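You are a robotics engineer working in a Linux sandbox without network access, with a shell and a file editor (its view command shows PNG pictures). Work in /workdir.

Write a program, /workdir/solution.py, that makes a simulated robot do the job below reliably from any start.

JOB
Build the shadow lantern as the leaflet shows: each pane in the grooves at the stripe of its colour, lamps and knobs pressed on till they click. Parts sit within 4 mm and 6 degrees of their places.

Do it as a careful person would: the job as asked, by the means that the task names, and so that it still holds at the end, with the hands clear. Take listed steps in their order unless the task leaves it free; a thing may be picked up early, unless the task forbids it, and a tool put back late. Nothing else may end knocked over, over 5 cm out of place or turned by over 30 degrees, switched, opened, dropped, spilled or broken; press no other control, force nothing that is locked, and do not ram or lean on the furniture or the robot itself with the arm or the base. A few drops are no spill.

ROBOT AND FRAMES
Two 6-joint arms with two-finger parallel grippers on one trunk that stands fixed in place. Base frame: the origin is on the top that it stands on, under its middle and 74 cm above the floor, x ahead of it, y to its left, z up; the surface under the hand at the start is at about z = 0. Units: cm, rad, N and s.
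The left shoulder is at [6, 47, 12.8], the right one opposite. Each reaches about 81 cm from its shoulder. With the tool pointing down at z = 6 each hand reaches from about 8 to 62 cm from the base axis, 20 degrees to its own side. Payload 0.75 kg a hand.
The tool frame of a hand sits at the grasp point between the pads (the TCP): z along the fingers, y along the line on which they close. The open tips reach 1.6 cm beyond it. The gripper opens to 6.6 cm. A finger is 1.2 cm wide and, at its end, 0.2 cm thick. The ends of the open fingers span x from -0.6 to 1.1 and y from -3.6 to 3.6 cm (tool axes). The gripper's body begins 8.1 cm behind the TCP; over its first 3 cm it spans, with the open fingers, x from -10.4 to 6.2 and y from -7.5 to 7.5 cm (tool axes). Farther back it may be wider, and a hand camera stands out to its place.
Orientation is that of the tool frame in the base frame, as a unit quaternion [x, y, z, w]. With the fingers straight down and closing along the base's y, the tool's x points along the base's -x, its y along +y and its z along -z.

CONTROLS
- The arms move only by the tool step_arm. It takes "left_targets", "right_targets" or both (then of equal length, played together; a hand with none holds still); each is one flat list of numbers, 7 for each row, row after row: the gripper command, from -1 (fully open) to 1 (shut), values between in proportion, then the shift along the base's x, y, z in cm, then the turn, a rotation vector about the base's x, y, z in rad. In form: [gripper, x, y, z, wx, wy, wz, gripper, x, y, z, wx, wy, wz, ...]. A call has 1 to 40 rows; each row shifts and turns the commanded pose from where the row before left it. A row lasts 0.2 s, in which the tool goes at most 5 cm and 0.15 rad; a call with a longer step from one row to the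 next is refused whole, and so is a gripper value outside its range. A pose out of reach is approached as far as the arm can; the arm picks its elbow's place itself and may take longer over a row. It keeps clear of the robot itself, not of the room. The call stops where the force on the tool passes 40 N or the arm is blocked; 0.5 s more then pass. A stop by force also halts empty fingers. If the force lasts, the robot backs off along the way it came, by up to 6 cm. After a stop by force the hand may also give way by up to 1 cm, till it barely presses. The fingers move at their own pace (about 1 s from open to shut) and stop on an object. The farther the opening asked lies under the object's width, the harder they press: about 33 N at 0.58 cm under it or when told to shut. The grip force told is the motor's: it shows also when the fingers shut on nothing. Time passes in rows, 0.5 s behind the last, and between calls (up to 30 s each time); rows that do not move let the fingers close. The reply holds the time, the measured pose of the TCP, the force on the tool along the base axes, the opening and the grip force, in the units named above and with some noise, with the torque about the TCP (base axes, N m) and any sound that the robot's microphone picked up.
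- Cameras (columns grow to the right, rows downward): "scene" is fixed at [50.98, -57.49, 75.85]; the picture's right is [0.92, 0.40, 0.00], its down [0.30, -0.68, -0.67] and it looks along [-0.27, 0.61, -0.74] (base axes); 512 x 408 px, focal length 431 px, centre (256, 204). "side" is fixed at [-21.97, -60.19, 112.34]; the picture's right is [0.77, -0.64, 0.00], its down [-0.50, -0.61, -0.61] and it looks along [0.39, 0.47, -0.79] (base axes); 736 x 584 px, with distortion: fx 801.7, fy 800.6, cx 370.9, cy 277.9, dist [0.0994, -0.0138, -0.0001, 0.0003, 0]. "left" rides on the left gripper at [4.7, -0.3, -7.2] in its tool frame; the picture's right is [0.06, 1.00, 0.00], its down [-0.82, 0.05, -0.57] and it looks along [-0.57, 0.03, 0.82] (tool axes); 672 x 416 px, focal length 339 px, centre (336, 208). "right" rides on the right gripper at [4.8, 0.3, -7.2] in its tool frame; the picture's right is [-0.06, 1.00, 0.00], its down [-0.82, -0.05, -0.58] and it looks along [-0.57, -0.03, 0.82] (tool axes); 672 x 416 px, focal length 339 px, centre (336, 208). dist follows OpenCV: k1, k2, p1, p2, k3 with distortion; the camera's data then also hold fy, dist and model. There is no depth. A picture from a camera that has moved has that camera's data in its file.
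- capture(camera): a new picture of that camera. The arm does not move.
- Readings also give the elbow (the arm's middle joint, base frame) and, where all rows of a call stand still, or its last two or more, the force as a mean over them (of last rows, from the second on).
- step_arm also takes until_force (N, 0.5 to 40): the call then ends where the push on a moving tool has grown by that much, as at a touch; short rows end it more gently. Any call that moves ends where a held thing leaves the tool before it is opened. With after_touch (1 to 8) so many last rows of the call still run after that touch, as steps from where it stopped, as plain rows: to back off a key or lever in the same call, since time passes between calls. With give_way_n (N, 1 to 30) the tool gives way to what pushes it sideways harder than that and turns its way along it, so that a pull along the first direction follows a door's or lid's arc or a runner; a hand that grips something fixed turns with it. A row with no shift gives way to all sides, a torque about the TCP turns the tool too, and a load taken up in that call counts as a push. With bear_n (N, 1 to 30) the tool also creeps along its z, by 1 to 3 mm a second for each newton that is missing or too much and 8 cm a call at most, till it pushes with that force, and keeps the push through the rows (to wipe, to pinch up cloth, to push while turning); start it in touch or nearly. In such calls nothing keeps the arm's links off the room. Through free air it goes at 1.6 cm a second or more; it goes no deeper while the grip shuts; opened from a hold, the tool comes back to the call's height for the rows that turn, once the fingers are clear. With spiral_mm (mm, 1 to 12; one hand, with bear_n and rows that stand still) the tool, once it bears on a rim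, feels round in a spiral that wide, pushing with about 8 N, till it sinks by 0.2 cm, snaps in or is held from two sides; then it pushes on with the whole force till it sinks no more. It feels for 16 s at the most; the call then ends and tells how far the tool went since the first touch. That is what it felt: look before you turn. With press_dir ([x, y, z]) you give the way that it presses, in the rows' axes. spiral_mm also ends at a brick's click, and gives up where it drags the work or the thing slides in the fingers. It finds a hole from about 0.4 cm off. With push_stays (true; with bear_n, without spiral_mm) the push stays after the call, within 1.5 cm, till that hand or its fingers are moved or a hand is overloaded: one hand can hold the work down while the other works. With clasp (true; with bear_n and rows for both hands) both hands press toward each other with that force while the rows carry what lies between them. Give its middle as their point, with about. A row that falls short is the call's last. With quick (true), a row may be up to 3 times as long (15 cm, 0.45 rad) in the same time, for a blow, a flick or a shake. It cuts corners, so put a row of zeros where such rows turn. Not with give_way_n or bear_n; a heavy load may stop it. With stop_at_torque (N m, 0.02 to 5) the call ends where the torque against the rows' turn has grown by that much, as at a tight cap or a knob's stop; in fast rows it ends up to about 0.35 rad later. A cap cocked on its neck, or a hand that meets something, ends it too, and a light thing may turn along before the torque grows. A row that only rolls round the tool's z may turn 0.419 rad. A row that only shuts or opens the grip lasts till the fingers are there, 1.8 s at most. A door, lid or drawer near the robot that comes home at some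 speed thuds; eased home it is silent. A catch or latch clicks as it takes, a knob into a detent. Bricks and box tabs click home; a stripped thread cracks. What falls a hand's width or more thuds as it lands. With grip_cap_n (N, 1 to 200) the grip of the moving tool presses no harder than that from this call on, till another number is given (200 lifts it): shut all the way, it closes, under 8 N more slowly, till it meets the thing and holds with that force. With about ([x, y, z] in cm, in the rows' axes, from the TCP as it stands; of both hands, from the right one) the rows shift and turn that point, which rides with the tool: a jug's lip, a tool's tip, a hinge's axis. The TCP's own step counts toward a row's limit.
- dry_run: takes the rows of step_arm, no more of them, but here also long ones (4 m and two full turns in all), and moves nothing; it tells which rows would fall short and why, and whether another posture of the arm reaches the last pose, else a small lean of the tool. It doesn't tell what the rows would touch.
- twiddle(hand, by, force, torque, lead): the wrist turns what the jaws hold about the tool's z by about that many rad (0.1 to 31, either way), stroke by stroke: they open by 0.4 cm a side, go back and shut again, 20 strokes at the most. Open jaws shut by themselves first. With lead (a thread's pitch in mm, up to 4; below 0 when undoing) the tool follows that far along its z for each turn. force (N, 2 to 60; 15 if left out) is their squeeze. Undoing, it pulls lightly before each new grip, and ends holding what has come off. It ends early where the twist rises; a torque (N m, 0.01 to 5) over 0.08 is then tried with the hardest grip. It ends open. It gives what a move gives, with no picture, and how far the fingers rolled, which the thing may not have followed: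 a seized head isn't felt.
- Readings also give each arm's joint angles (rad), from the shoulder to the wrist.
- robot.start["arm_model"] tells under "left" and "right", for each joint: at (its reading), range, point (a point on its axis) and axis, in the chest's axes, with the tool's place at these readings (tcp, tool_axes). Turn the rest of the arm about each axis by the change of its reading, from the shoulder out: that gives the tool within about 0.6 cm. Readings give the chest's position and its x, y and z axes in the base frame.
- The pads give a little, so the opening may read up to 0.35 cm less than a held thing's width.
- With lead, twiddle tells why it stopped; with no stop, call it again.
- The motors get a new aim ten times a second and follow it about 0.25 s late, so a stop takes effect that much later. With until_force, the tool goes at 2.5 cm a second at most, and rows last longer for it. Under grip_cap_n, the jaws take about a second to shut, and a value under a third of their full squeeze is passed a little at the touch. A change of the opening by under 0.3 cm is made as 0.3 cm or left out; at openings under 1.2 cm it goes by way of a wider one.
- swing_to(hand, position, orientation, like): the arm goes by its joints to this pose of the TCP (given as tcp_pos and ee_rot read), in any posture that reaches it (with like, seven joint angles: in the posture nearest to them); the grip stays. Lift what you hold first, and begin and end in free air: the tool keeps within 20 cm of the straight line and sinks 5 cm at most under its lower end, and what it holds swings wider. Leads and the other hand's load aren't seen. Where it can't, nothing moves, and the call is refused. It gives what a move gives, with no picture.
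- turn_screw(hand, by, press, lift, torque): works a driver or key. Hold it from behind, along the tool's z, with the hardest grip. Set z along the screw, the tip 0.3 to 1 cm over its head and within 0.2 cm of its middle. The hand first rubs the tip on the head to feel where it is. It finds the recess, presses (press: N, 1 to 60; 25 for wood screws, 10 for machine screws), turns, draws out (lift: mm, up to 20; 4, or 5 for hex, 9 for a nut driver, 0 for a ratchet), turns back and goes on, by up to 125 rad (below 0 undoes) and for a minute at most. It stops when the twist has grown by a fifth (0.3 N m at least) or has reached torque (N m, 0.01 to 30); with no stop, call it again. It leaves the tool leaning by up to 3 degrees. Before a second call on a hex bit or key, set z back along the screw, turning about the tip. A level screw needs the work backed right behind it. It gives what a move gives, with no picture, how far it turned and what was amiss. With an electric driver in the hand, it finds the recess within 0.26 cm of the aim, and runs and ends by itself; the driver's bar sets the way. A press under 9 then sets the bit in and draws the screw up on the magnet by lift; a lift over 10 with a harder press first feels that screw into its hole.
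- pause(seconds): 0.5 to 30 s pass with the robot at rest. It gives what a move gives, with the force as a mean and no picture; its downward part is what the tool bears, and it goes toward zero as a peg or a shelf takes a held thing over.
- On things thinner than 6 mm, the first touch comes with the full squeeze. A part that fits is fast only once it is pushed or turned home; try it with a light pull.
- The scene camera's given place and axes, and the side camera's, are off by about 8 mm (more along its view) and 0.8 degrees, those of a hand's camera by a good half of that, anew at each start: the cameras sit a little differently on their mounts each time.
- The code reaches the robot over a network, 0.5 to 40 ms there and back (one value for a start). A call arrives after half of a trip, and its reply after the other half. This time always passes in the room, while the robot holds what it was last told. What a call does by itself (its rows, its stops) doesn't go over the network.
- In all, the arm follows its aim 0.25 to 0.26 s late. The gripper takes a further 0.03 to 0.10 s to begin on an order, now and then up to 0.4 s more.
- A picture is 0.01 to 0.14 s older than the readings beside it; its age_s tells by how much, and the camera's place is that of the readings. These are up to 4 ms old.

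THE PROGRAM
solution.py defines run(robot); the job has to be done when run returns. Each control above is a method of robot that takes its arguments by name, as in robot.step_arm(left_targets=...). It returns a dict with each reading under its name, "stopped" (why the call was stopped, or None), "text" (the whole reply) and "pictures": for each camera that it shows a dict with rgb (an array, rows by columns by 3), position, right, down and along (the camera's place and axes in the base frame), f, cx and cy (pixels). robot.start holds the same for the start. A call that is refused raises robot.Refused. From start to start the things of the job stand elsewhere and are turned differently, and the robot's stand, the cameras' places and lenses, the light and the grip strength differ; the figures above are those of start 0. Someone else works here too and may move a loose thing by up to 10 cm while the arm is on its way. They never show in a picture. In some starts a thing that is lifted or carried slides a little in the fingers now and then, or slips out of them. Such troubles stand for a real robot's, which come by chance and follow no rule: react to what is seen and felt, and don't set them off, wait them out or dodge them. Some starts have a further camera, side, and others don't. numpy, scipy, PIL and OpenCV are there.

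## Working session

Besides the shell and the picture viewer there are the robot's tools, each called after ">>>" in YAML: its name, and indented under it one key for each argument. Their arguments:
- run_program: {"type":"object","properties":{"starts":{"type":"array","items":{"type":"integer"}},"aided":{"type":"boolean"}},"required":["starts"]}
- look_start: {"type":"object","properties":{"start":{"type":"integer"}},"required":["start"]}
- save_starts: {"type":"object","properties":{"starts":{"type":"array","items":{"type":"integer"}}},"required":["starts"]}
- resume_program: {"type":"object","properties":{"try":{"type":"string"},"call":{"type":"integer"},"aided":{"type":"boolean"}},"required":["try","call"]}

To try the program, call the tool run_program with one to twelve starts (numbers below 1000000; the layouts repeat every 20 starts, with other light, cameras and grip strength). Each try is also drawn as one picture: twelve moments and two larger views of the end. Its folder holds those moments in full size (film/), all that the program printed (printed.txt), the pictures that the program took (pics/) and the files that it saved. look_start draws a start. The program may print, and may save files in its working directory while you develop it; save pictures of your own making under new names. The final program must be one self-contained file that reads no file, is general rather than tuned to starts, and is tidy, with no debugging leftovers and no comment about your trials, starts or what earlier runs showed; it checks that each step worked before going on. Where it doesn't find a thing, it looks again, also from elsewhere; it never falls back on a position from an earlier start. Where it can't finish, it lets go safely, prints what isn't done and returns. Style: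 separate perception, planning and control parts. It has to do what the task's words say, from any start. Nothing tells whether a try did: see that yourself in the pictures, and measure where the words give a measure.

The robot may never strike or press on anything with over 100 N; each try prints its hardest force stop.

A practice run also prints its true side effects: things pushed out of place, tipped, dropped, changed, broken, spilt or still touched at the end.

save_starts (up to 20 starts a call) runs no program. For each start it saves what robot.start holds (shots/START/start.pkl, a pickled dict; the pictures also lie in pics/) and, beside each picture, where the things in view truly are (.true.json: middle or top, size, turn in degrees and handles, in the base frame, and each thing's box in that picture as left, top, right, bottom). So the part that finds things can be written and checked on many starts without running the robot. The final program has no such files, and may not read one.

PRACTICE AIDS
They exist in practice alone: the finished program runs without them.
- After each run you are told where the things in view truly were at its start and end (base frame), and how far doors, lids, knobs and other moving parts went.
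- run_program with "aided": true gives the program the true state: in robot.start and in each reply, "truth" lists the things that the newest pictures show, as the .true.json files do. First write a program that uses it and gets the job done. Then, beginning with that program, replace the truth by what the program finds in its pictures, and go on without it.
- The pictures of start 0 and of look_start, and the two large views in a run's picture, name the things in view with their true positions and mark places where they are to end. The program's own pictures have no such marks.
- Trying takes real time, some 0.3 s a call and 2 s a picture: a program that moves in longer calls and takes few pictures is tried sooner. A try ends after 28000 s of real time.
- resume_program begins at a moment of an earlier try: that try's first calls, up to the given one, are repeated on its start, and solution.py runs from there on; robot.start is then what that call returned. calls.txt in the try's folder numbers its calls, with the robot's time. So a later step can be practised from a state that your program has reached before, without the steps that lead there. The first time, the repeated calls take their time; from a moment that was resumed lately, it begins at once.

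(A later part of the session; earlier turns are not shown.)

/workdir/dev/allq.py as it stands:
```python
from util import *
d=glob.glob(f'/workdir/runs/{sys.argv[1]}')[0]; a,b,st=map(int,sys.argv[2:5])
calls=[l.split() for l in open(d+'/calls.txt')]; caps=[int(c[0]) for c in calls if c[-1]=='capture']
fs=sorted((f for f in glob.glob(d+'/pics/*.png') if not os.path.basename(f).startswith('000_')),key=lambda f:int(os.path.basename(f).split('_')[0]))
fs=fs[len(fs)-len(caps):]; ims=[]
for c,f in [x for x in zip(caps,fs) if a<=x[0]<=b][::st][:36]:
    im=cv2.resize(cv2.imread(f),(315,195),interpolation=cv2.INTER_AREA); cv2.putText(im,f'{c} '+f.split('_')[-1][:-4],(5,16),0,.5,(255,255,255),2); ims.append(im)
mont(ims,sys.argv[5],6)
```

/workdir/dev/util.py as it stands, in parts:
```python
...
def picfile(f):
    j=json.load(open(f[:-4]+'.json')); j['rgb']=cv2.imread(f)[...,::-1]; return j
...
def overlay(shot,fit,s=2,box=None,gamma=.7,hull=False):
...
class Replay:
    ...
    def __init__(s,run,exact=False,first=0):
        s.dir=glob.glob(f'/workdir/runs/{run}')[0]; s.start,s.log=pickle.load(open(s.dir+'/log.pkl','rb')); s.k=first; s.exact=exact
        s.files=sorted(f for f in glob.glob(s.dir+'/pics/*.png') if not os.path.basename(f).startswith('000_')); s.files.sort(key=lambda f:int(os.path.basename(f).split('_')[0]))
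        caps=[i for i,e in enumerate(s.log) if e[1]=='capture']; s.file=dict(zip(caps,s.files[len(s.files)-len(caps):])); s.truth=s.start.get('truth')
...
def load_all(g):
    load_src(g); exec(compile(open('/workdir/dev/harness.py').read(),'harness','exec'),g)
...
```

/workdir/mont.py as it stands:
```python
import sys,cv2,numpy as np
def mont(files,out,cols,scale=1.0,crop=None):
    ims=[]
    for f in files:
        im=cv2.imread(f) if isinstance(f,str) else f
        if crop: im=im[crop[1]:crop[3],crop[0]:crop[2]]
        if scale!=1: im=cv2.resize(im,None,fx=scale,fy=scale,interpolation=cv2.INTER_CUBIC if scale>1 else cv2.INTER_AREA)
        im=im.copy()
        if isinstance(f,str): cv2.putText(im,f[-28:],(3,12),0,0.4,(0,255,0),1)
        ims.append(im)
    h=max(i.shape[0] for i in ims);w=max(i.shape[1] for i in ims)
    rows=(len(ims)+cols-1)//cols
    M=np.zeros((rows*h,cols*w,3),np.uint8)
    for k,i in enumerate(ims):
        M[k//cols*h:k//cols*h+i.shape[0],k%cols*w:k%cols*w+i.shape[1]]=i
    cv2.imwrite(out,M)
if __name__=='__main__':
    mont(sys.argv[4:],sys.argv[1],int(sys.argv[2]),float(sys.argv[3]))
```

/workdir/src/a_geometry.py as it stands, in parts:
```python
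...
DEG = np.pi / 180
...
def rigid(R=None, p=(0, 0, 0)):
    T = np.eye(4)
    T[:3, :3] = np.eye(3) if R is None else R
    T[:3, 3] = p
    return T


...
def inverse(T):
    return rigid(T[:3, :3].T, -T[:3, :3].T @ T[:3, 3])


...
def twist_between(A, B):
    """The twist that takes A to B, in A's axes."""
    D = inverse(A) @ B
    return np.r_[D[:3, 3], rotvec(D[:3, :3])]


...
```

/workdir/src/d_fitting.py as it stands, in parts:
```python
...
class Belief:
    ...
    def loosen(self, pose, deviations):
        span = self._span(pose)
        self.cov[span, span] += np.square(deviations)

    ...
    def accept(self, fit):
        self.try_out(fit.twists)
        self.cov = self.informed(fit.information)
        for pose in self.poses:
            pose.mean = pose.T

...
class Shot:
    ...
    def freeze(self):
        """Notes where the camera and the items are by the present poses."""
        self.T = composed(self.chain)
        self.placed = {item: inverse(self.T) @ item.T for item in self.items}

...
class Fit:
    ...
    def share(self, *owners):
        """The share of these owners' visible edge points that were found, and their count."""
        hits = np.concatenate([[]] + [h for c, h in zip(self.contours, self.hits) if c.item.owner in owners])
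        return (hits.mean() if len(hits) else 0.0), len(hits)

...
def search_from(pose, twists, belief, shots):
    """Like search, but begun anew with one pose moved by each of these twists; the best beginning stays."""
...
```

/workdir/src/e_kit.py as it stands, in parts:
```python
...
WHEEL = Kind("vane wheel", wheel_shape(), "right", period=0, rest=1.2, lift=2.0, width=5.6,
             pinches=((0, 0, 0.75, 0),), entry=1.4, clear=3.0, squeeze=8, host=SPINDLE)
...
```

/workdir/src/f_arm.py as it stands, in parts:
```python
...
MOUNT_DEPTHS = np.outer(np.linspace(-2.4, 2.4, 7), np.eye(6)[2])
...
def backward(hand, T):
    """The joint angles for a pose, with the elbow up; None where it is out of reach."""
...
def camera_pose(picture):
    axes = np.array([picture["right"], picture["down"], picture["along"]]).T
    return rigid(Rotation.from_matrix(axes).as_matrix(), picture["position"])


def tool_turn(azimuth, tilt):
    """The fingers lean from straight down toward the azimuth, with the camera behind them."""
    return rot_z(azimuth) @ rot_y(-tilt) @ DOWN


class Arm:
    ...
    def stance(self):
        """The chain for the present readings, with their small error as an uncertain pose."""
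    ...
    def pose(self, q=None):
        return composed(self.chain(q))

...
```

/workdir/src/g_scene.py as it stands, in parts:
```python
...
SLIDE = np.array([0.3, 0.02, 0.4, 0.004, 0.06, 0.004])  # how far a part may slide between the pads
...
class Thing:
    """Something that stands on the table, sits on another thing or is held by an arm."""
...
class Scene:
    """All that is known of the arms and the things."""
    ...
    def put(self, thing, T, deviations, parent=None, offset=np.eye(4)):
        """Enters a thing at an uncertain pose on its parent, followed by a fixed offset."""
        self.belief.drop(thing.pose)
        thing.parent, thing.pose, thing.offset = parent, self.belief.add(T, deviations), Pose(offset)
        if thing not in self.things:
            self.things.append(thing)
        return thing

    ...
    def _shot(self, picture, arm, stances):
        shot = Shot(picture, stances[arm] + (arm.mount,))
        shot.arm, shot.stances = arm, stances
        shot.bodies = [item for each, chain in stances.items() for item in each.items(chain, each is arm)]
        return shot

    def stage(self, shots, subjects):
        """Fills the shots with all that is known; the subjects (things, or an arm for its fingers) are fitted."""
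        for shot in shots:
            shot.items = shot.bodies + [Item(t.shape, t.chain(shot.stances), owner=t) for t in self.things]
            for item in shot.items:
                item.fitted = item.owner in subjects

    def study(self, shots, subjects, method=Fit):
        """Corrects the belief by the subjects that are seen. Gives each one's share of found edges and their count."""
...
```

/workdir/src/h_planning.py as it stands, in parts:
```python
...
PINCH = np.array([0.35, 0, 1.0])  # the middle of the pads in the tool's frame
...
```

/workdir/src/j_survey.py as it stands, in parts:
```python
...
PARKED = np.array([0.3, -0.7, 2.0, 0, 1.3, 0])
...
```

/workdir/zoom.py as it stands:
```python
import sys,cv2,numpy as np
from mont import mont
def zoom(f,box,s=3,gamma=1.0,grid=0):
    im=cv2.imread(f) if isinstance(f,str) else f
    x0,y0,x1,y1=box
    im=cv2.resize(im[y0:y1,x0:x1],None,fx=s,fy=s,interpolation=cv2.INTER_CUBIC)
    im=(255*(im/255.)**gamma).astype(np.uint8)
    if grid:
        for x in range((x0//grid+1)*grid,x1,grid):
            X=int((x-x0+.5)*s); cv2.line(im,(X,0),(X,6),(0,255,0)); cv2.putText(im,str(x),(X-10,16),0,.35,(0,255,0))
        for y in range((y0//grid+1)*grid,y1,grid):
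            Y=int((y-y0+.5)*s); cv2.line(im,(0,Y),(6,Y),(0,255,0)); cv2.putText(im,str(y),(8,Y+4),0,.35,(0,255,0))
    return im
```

View /workdir/v/a.png

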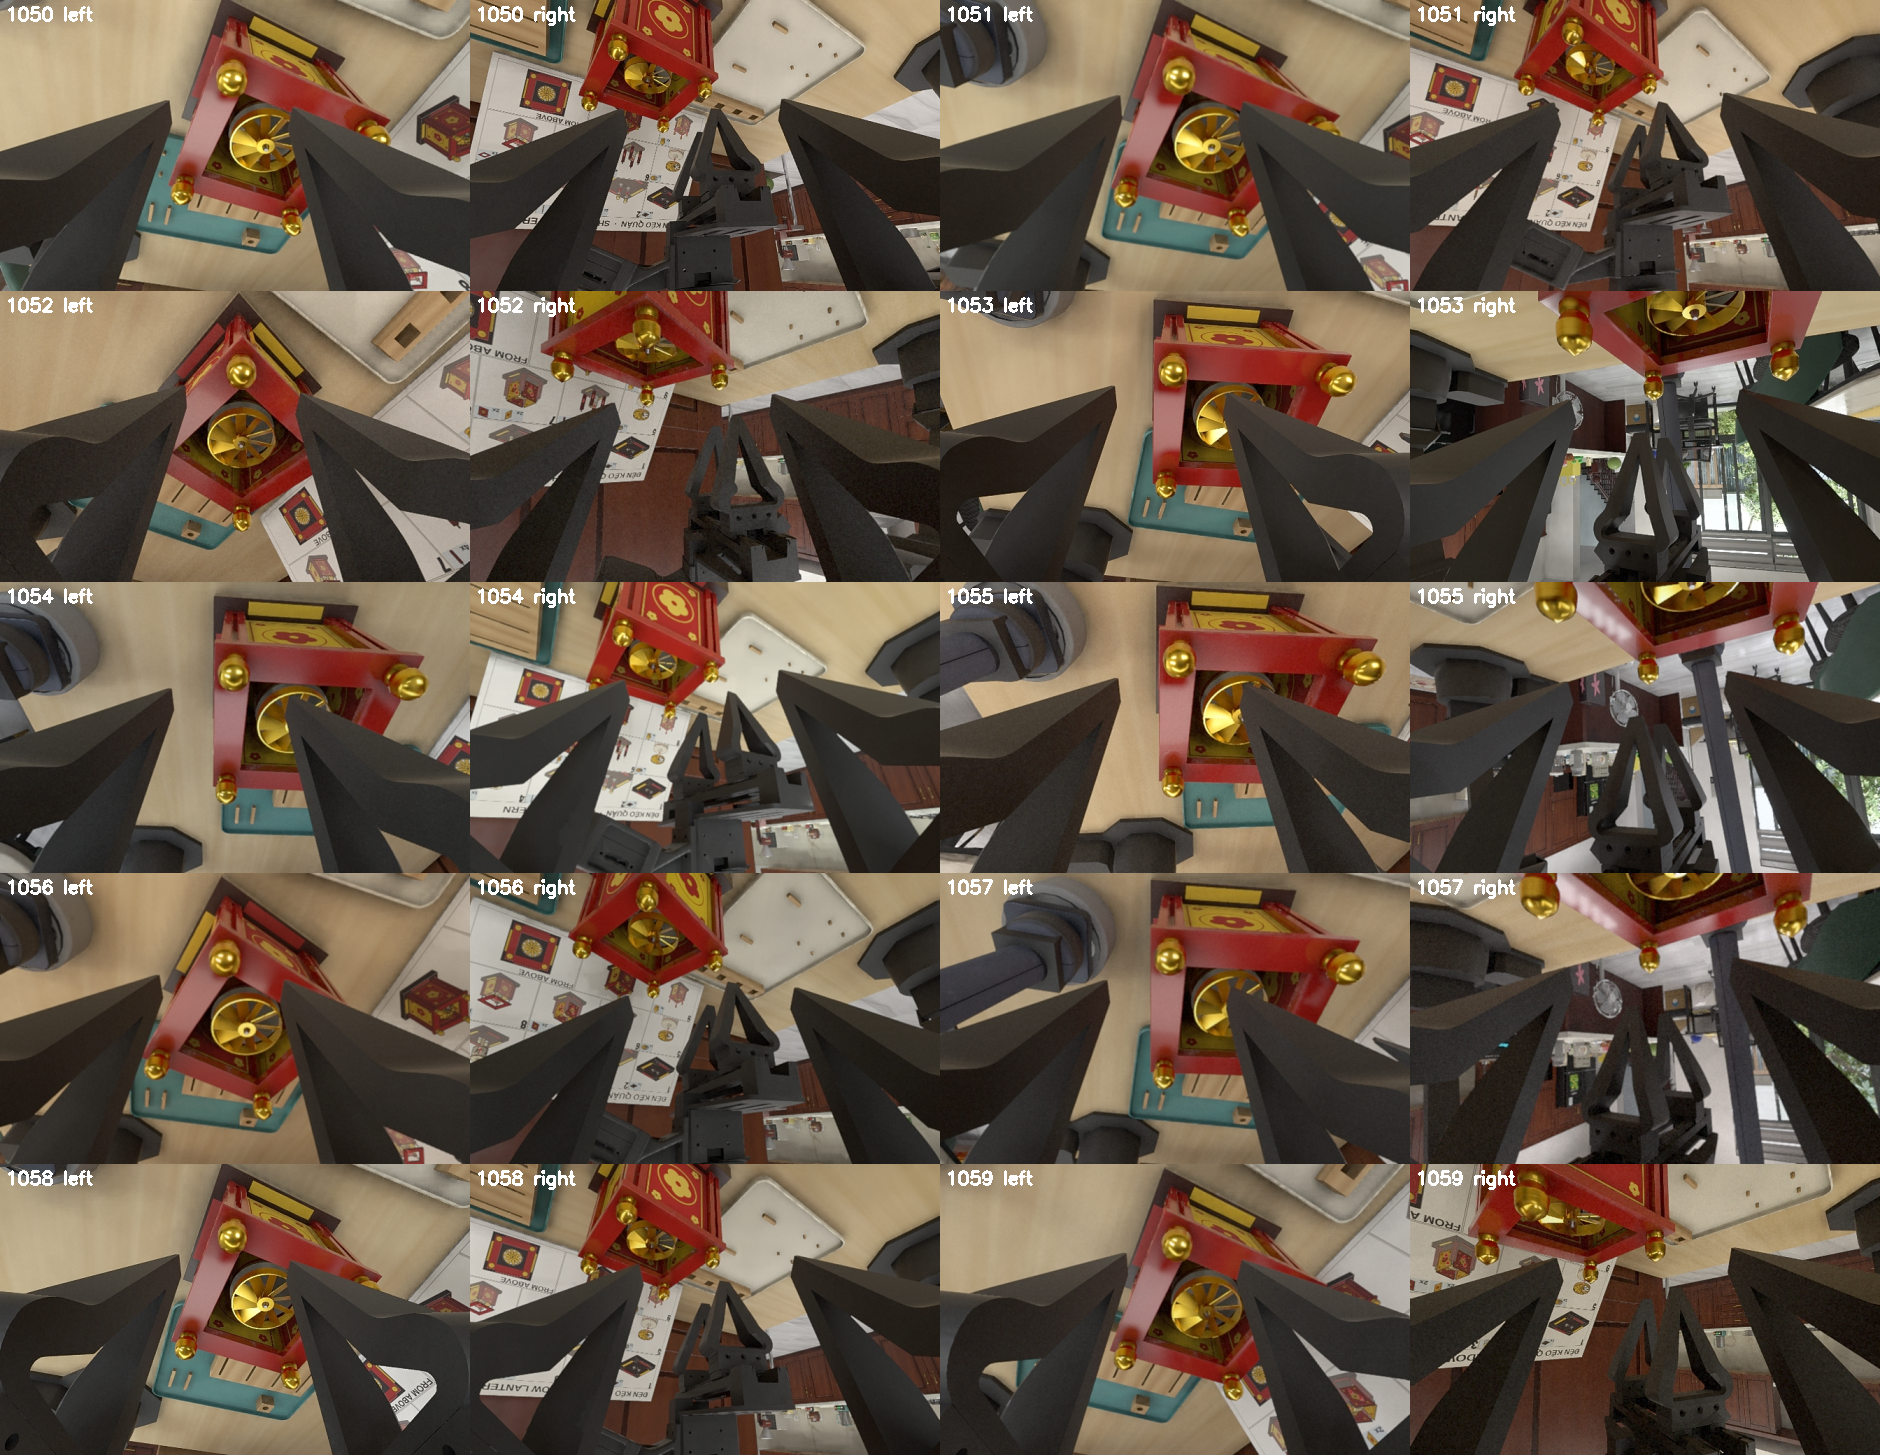

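View /workdir/v/b.png

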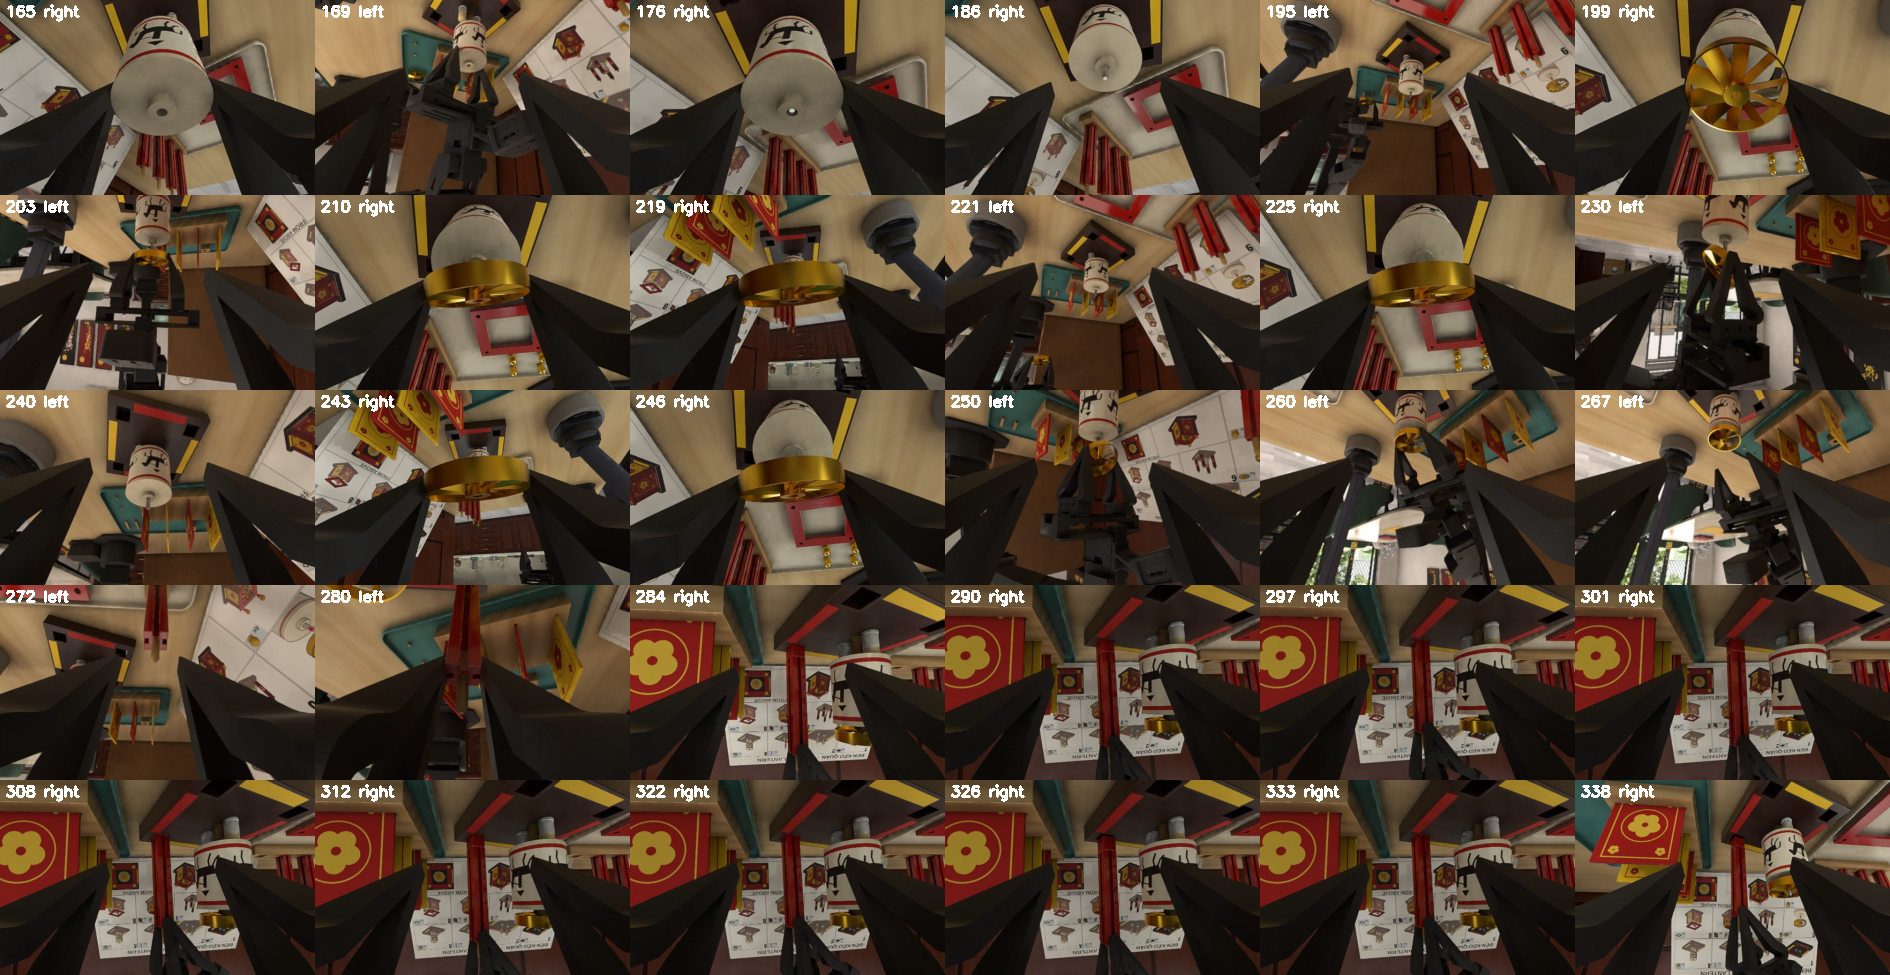

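```bash
cd /workdir; cat > dev/bigq.py <<'EOF'
from util import *
d=glob.glob(f'/workdir/runs/{sys.argv[1]}')[0]; a,b=map(int,sys.argv[2:4])
calls=[l.split() for l in open(d+'/calls.txt')]; caps=[int(c[0]) for c in calls if c[-1]=='capture']
fs=sorted((f for f in glob.glob(d+'/pics/*.png') if not os.path.basename(f).startswith('000_')),key=lambda f:int(os.path.basename(f).split('_')[0]))
fs=fs[len(fs)-len(caps):]; ims=[]
for c,f in [x for x in zip(caps,fs) if a<=x[0]<=b][:20]:
    im=cv2.imread(f); im=(255*(im/255.)**.7).astype(np.uint8)[20:320,136:536]; im=cv2.resize(im,(376,282),interpolation=cv2.INTER_AREA); cv2.putText(im,f'{c} '+os.path.basename(f)[:-4],(5,16),0,.5,(255,255,255),2); ims.append(im); print(c,f)
mont(ims,'v/b.png',5)
EOF
dev/p dev/bigq.py 061_start1056 222 268; sed -n 250,268p runs/061_start1056/calls.txt | tr '\n' ';'; echo; cat dev/x_show.py | head -20; ls runs/061_start1056/pics | head
```

```text
223 /workdir/runs/061_start1056/pics/257_right.png
225 /workdir/runs/061_start1056/pics/259_right.png
227 /workdir/runs/061_start1056/pics/261_left.png
230 /workdir/runs/061_start1056/pics/265_left.png
233 /workdir/runs/061_start1056/pics/268_left.png
240 /workdir/runs/061_start1056/pics/276_left.png
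242 /workdir/runs/061_start1056/pics/278_right.png
243 /workdir/runs/061_start1056/pics/279_right.png
244 /workdir/runs/061_start1056/pics/280_left.png
246 /workdir/runs/061_start1056/pics/282_right.png
248 /workdir/runs/061_start1056/pics/284_right.png
250 /workdir/runs/061_start1056/pics/286_left.png
253 /workdir/runs/061_start1056/pics/290_left.png
260 /workdir/runs/061_start1056/pics/297_left.png
261 /workdir/runs/061_start1056/pics/298_right.png
267 /workdir/runs/061_start1056/pics/304_left.png
268 /workdir/runs/061_start1056/pics/305_right.png
250 549.1 s capture;251 560.0 s step_arm;252 562.7 s step_arm;253 562.7 s capture;254 571.6 s step_arm;255 573.9 s step_arm;256 575.2 s step_arm;257 577.4 s step_arm;258 578.7 s step_arm;259 579.8 s step_arm;260 579.8 s capture;261 579.8 s capture;262 582.1 s step_arm;263 583.6 s step_arm;264 584.5 s step_arm;265 586.7 s step_arm;266 588.8 s step_arm;267 588.8 s capture;268 588.8 s capture;
def run(robot):
    robot=Logged(robot); t=_time.time(); so=_sys.stdout; _sys.stdout=open('out.txt','w',buffering=1)
    try:
        job=load_state('/workdir/runs/009_start0/s0.pkl',robot); job.__class__=Builder; sc=job.scene
        for step in LEAFLET:
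            kind,seat=step[-1]
            for a in sc.arms.values(): job.rest(a)
            parts=[t for t in sc.things if t.kind is kind]
            plan=min(plans_for(sc,sc.arms[kind.hand],parts,seat),key=lambda p:p.cost); arm=plan.arm; d=job.drives[arm]; o=sc.other(arm); part=plan.part
            print(kind.name,robot.n); home=(part.parent,part.on_parent); 
            job.take(plan); back=arm.q; G=arm.pose()
            side=np.sign(SHOULDERS[arm.hand][1])
            # foot toward the other hand
            b=bearing(arm,np.array([18,0,0])); q=None
            for tl in (80,75,70,65,60,55):
                if q is None:
                    T=rigid(tool_turn(b,tl*DEG)); T[:3,3]=np.array([18,0,24])-T[:3,:3]@part.on_parent[:3,3]; q=arm.joints_for(T)
            job.go(arm,q)
            for v in [(0,70,15),(45,62,15),(-30,35,15)]:
                if job.face(o,part.T[:3,3],[v,(v[0],v[1],19),(v[0],v[1]-10,23)]): sc.photograph(o); print('  shown',robot.n,[ (t['name'],t['centre'],t['tilt']) for t in robot.truth if np.linalg.norm(np.array(t['centre'])-part.middle)<2],part.middle)
000_left.json
000_left.png
000_right.json
000_right.png
000_scene.json
000_scene.png
000_side.json
000_side.png
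006_right.json
006_right.png
```

View /workdir/v/b.png

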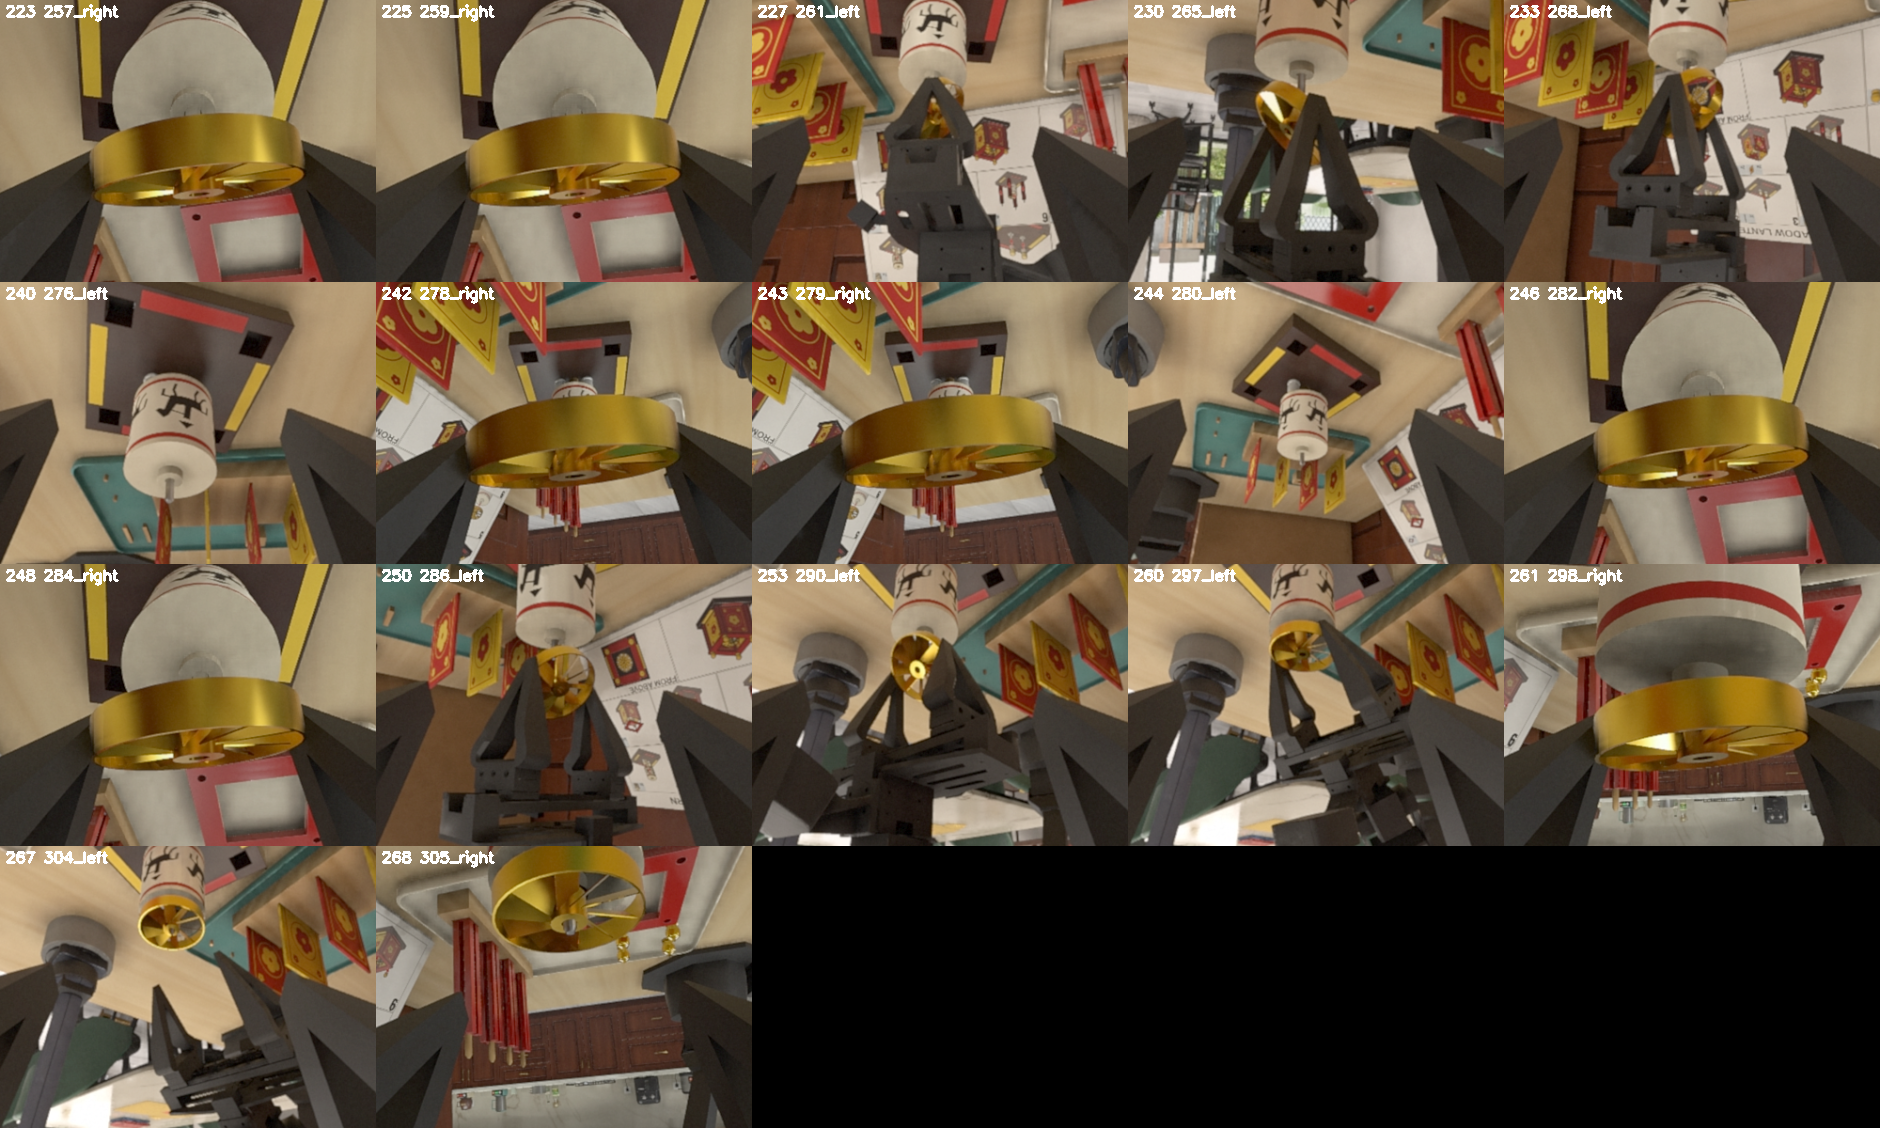

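>>> save_starts:
  starts: [1056]

```text
shots/1056: start.pkl, pics/000_scene.true.json, pics/000_right.true.json, pics/000_left.true.json, pics/000_side.true.json
```

```bash
cd /workdir; cat > dev/q16.py <<'EOF'
from util import *
load_all(globals())
class R: start=pickle.load(open('/workdir/shots/1056/start.pkl','rb'))
P='/workdir/runs/061_start1056/pics/'
fs=sorted(glob.glob(P+'*_right.png'))
def shot(sc,arm,f):
    p=picfile(f); arm.q=backward(arm.hand,camera_pose(p)@inverse(arm.nominal_mount))
    return sc._shot(p,arm,{a:a.stance() for a in sc.arms.values()})
ims=[]
for name in ['257','279','284']:
  for swings in (np.linspace(-.8,.8,9),np.linspace(-1.2,1.2,13)):
    sc=Scene(R); arm=sc.arms['right']; sc.arms['left'].q=PARKED*(-1,1,1,1,1,1)
    s=shot(sc,arm,fs[1]); print('fingers',np.round(sc.study([s],[arm],partial(search_from,arm.mount,MOUNT_DEPTHS))[arm],2),end=' ')
    arm.gap=5.5; s=shot(sc,arm,P+'257_right.png'); tilt=np.arccos(-arm.pose()[2,2]); tilt=round(np.degrees(tilt)/5)*5*DEG
    s=shot(sc,arm,P+name+'_right.png')
    part=sc.put(Thing(WHEEL),rigid(None,PINCH),WHEEL.grip_doubt,arm,inverse(rigid(tool_turn(0,tilt),(0,0,.75))))
    sc.belief.loosen(part.pose,SLIDE); sc.stage([s],[part]); before=part.pose.T
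    fit=search_from(part.pose,np.outer(swings,np.eye(6)[4]),sc.belief,[s]); sc.belief.accept(fit); s.freeze()
    print(name,'tilt',round(tilt/DEG),len(swings),np.round(fit.share(part),2),twist_between(before,part.pose.T))
    ims.append(overlay(s,fit,2,(190,90,480,280)))
mont(ims,'v/b.png',2)
EOF
dev/p dev/q16.py
```

```text
fingers [ 0.98 94.  ] 257 tilt 5 9 [  0.61 152.  ] [-0.185  0.012 -0.33   0.011  0.654 -0.005]
fingers [ 0.98 94.  ] 257 tilt 5 13 [  0.61 152.  ] [-0.185  0.012 -0.33   0.011  0.654 -0.005]
fingers [ 0.98 94.  ] 279 tilt 5 9 [  0.87 153.  ] [-0.037  0.051 -0.485  0.054  0.666 -0.022]
fingers [ 0.98 94.  ] 279 tilt 5 13 [  0.87 153.  ] [-0.037  0.051 -0.485  0.054  0.666 -0.022]
fingers [ 0.98 94.  ] 284 tilt 5 9 [  0.57 151.  ] [-0.151  0.017 -0.345  0.012  0.663 -0.005]
fingers [ 0.98 94.  ] 284 tilt 5 13 [  0.57 151.  ] [-0.151  0.017 -0.345  0.012  0.663 -0.005]
```

View /workdir/v/b.png

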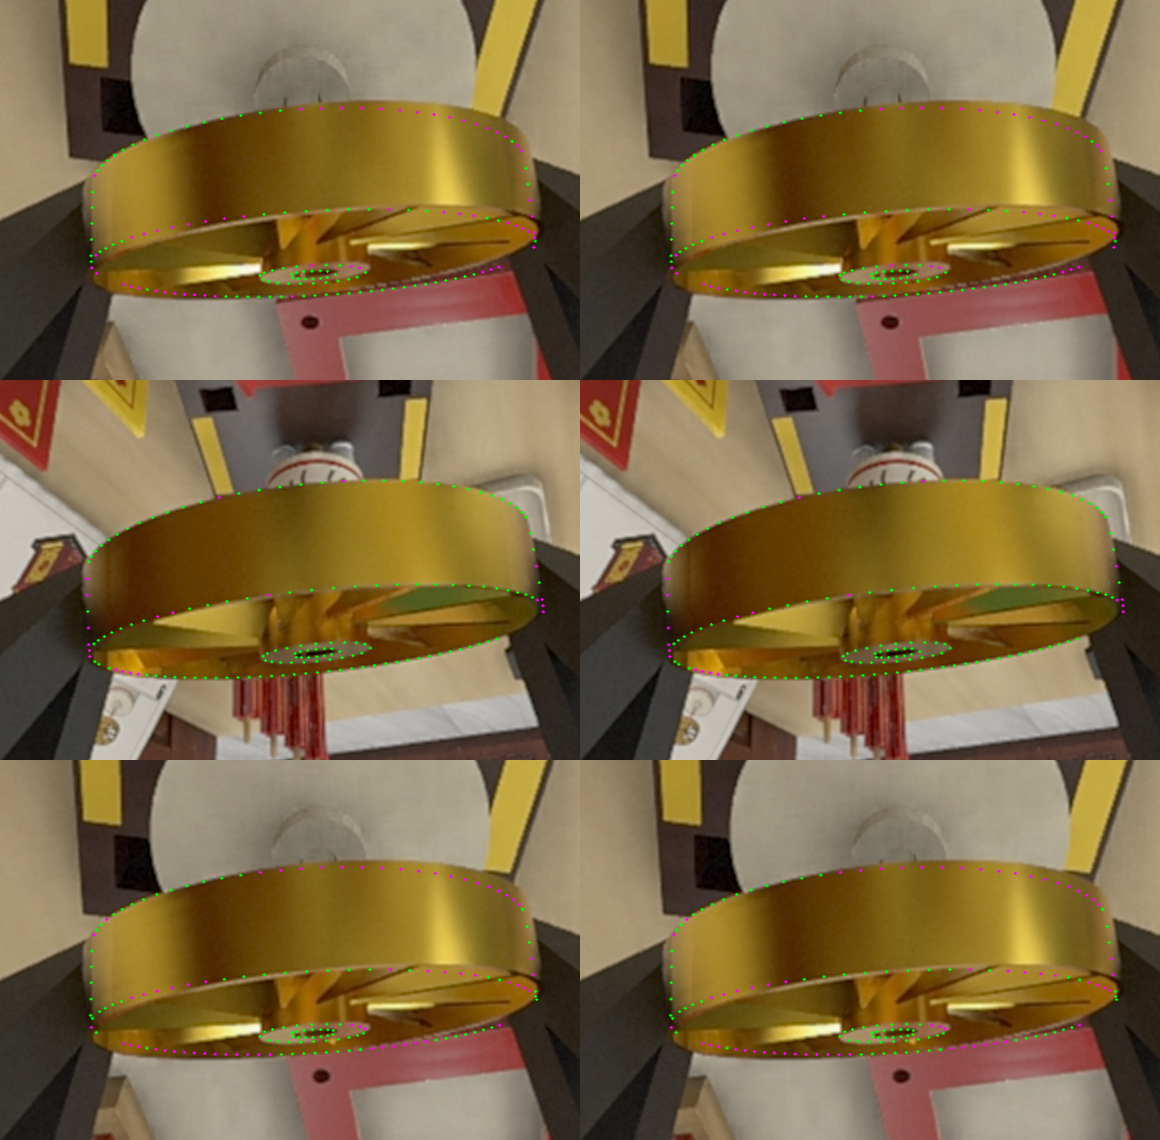

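```bash
cd /workdir; cat > dev/q17.py <<'EOF'
from util import *
d='/workdir/runs/061_start1051'
calls=[l.split() for l in open(d+'/calls.txt')]; caps=[int(c[0]) for c in calls if c[-1]=='capture']
fs=sorted((f for f in glob.glob(d+'/pics/*.png') if not os.path.basename(f).startswith('000_')),key=lambda f:int(os.path.basename(f).split('_')[0]))
fs=fs[len(fs)-len(caps):]
near=[(c,f,json.load(open(f[:-4]+'.json'))['position']) for c,f in zip(caps,fs) if f.endswith('left.png') and c>150]
sel=[(c,f,p) for c,f,p in near if p[1]>17 and p[2]<27]
print([(c,np.round(p).tolist()) for c,f,p in sel if p[2]<19 or p[0]>28])
ims=[]
for c,f,p in [x for x in sel if x[2][2]<19 or x[2][0]>28][:24]:
    im=cv2.resize(cv2.imread(f),(315,195),interpolation=cv2.INTER_AREA); cv2.putText(im,f'{c}',(5,16),0,.5,(255,255,255),2); ims.append(im)
mont(ims,'v/b.png',6)
EOF
dev/p dev/q17.py; md5sum solution.py runs/060_start1040/solution.py runs/061_start1059/solution.py; grep -nE '^(import|from) ' solution.py
```

```text
[(222, [31.0, 29.0, 24.0]), (254, [38.0, 20.0, 26.0]), (286, [39.0, 24.0, 26.0]), (314, [34.0, 25.0, 26.0]), (556, [19.0, 24.0, 15.0]), (591, [14.0, 33.0, 15.0]), (622, [20.0, 34.0, 16.0]), (659, [21.0, 31.0, 16.0]), (695, [15.0, 35.0, 16.0])]
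b71ca1ec48bcb2ba1fc961d3568d798c  solution.py
b71ca1ec48bcb2ba1fc961d3568d798c  runs/060_start1040/solution.py
b71ca1ec48bcb2ba1fc961d3568d798c  runs/061_start1059/solution.py
8:import copy
9:import heapq
10:import itertools
11:from contextlib import contextmanager
12:from dataclasses import dataclass, field, replace
13:from functools import lru_cache, partial
15:import cv2
16:import numpy as np
17:from scipy.spatial import ConvexHull
18:from scipy.spatial.transform import Rotation
```

View /workdir/v/b.png

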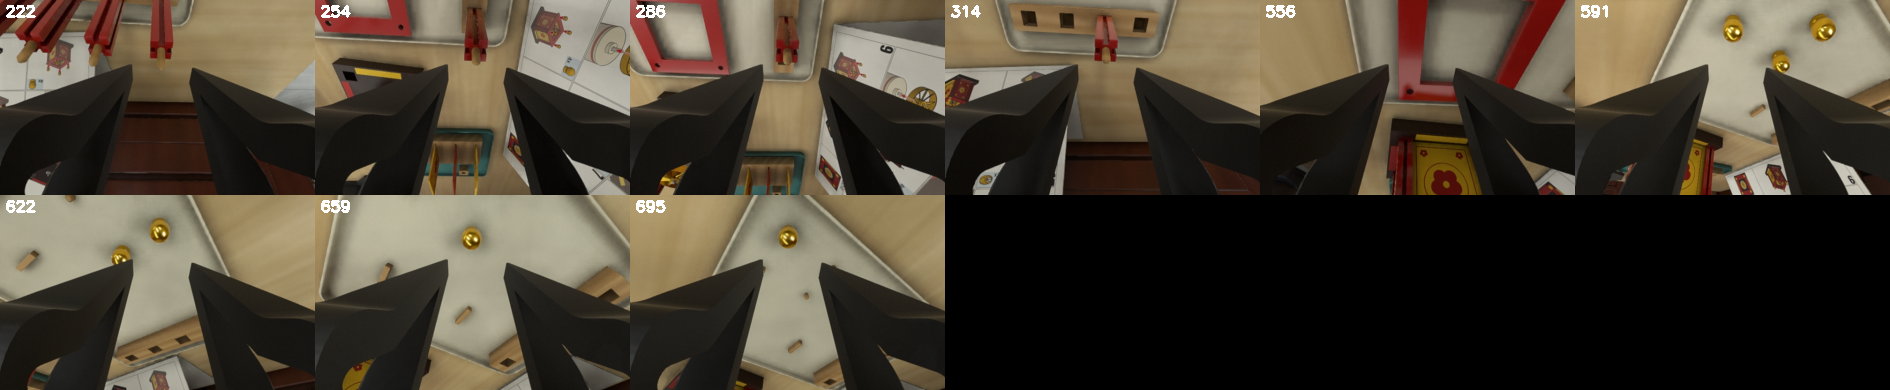

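```bash
cd /workdir; dev/p dev/allq.py 061_start1051 196 232 1 v/b.png; sed -n 198,224p runs/061_start1051/calls.txt | tr '\n' ';'
```

```text
198 448.4 s step_arm;199 450.3 s step_arm;200 450.3 s capture;201 450.3 s capture;202 452.1 s step_arm;203 454.2 s step_arm;204 456.1 s step_arm;205 457.6 s step_arm;206 458.7 s step_arm;207 458.7 s capture;208 458.7 s capture;209 460.2 s step_arm;210 461.5 s step_arm;211 462.8 s step_arm;212 464.1 s step_arm;213 465.6 s step_arm;214 466.5 s step_arm;215 468.6 s step_arm;216 470.7 s step_arm;217 470.8 s capture;218 470.8 s capture;219 476.1 s step_arm;220 480.6 s step_arm;221 481.8 s step_arm;222 481.8 s capture;223 484.2 s step_arm;224 485.7 s step_arm;
```

View /workdir/v/b.png

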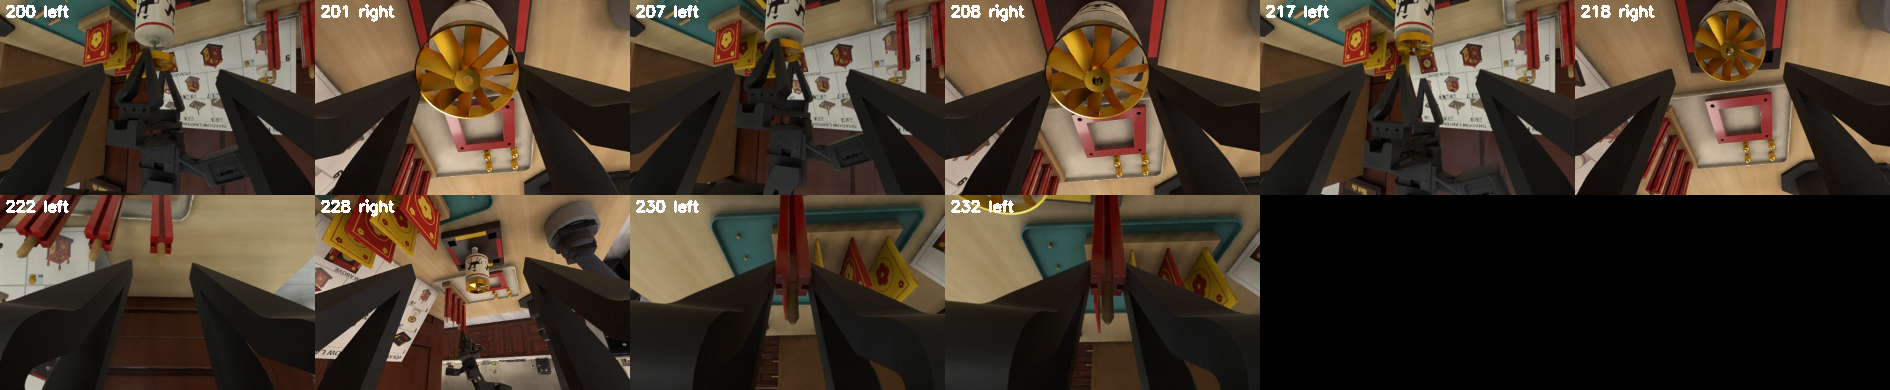

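```bash
cd /workdir; python3 - <<'EOF'
calls=[l.split() for l in open('/workdir/runs/061_start1051/calls.txt')]
import glob,os,json
caps=[int(c[0]) for c in calls if c[-1]=='capture']
fs=sorted((f for f in glob.glob('/workdir/runs/061_start1051/pics/*.png') if not os.path.basename(f).startswith('000_')),key=lambda f:int(os.path.basename(f).split('_')[0]))[-len(caps):]
for k,(c,f) in enumerate(zip(caps,fs)):
    p=json.load(open(f[:-4]+'.json'))['position']
    if c>215 and f.endswith('left.png') and p[1]>12 and k+1<len(caps) and (c<345 or c>550): print(c,[round(x) for x in p],'then',caps[k+1]-c-1,'moves ->',fs[k+1].split('_')[-1][:-4],end=' | ')
EOF
dev/p dev/allq.py 061_start1051 586 725 2 v/b.png
```

```text
217 [3, 13, 23] then 0 moves -> right | 222 [31, 29, 24] then 5 moves -> right | 254 [38, 20, 26] then 4 moves -> right | 286 [39, 24, 26] then 4 moves -> right | 314 [34, 25, 26] then 4 moves -> right | 556 [19, 24, 15] then 4 moves -> right | 591 [14, 33, 15] then 4 moves -> right | 622 [20, 34, 16] then 5 moves -> right | 659 [21, 31, 16] then 4 moves -> right | 695 [15, 35, 16] then 5 moves -> right | 
```

View /workdir/v/b.png

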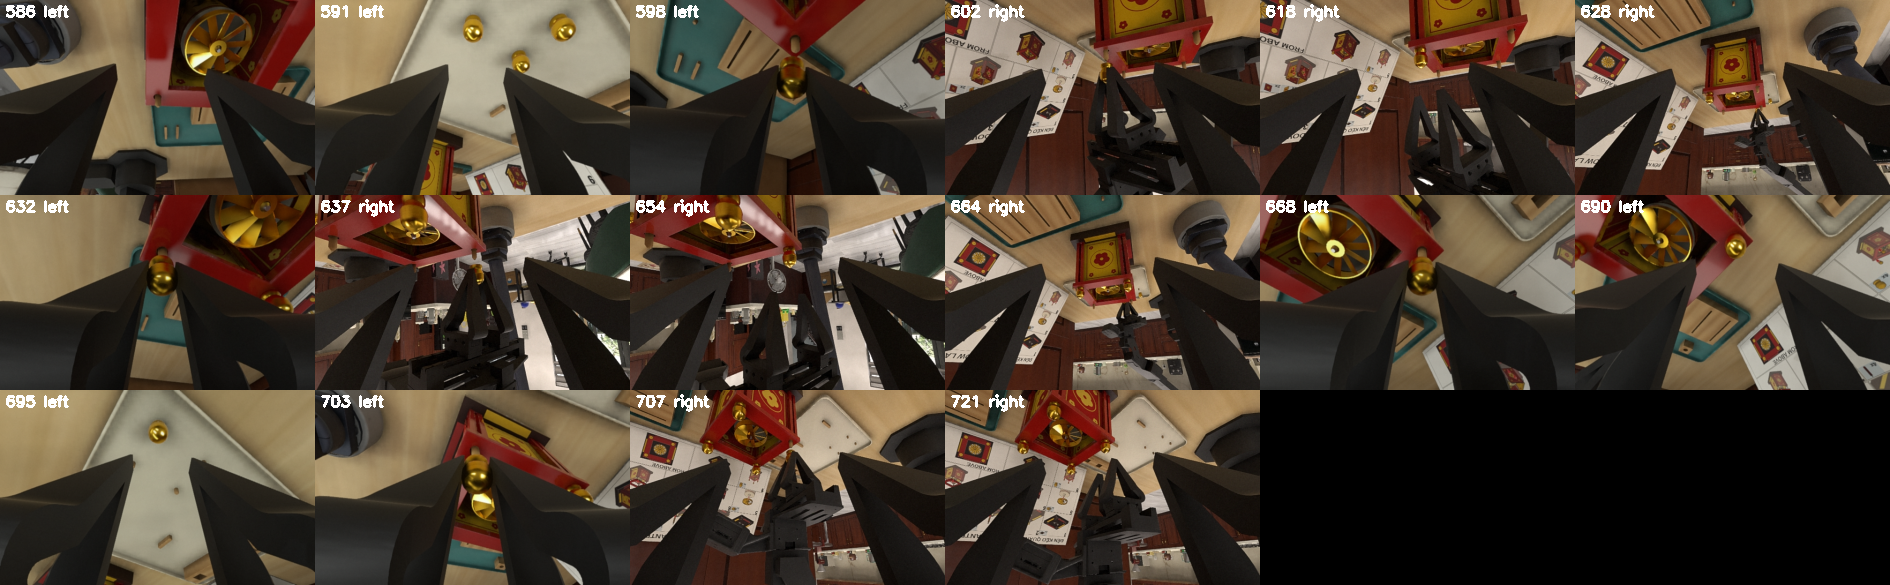

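```bash
cd /workdir; python3 - <<'EOF'
calls=[l.split() for l in open('/workdir/runs/061_start1051/calls.txt')]
import glob,os,json
caps=[int(c[0]) for c in calls if c[-1]=='capture']
fs=sorted((f for f in glob.glob('/workdir/runs/061_start1051/pics/*.png') if not os.path.basename(f).startswith('000_')),key=lambda f:int(os.path.basename(f).split('_')[0]))[-len(caps):]
for k,(c,f) in enumerate(zip(caps,fs)):
    p=json.load(open(f[:-4]+'.json'))['position']
    if f.endswith('left.png') and k+1<len(caps) and (p[1]<-8 or caps[k+1]-c>7) and 30<c<555: print(c,[round(x) for x in p],'then',caps[k+1]-c-1,'moves ->',fs[k+1].split('_')[-1][:-4])
EOF
dev/p dev/allq.py 061_start1051 345 550 2 v/b.png
```

```text
56 [11, 17, 12] then 13 moves -> left
90 [11, 14, 12] then 13 moves -> left
122 [22, 26, 13] then 16 moves -> left
188 [3, 13, 23] then 11 moves -> left
344 [30, -7, 19] then 12 moves -> right
432 [41, 11, 23] then 8 moves -> left
```

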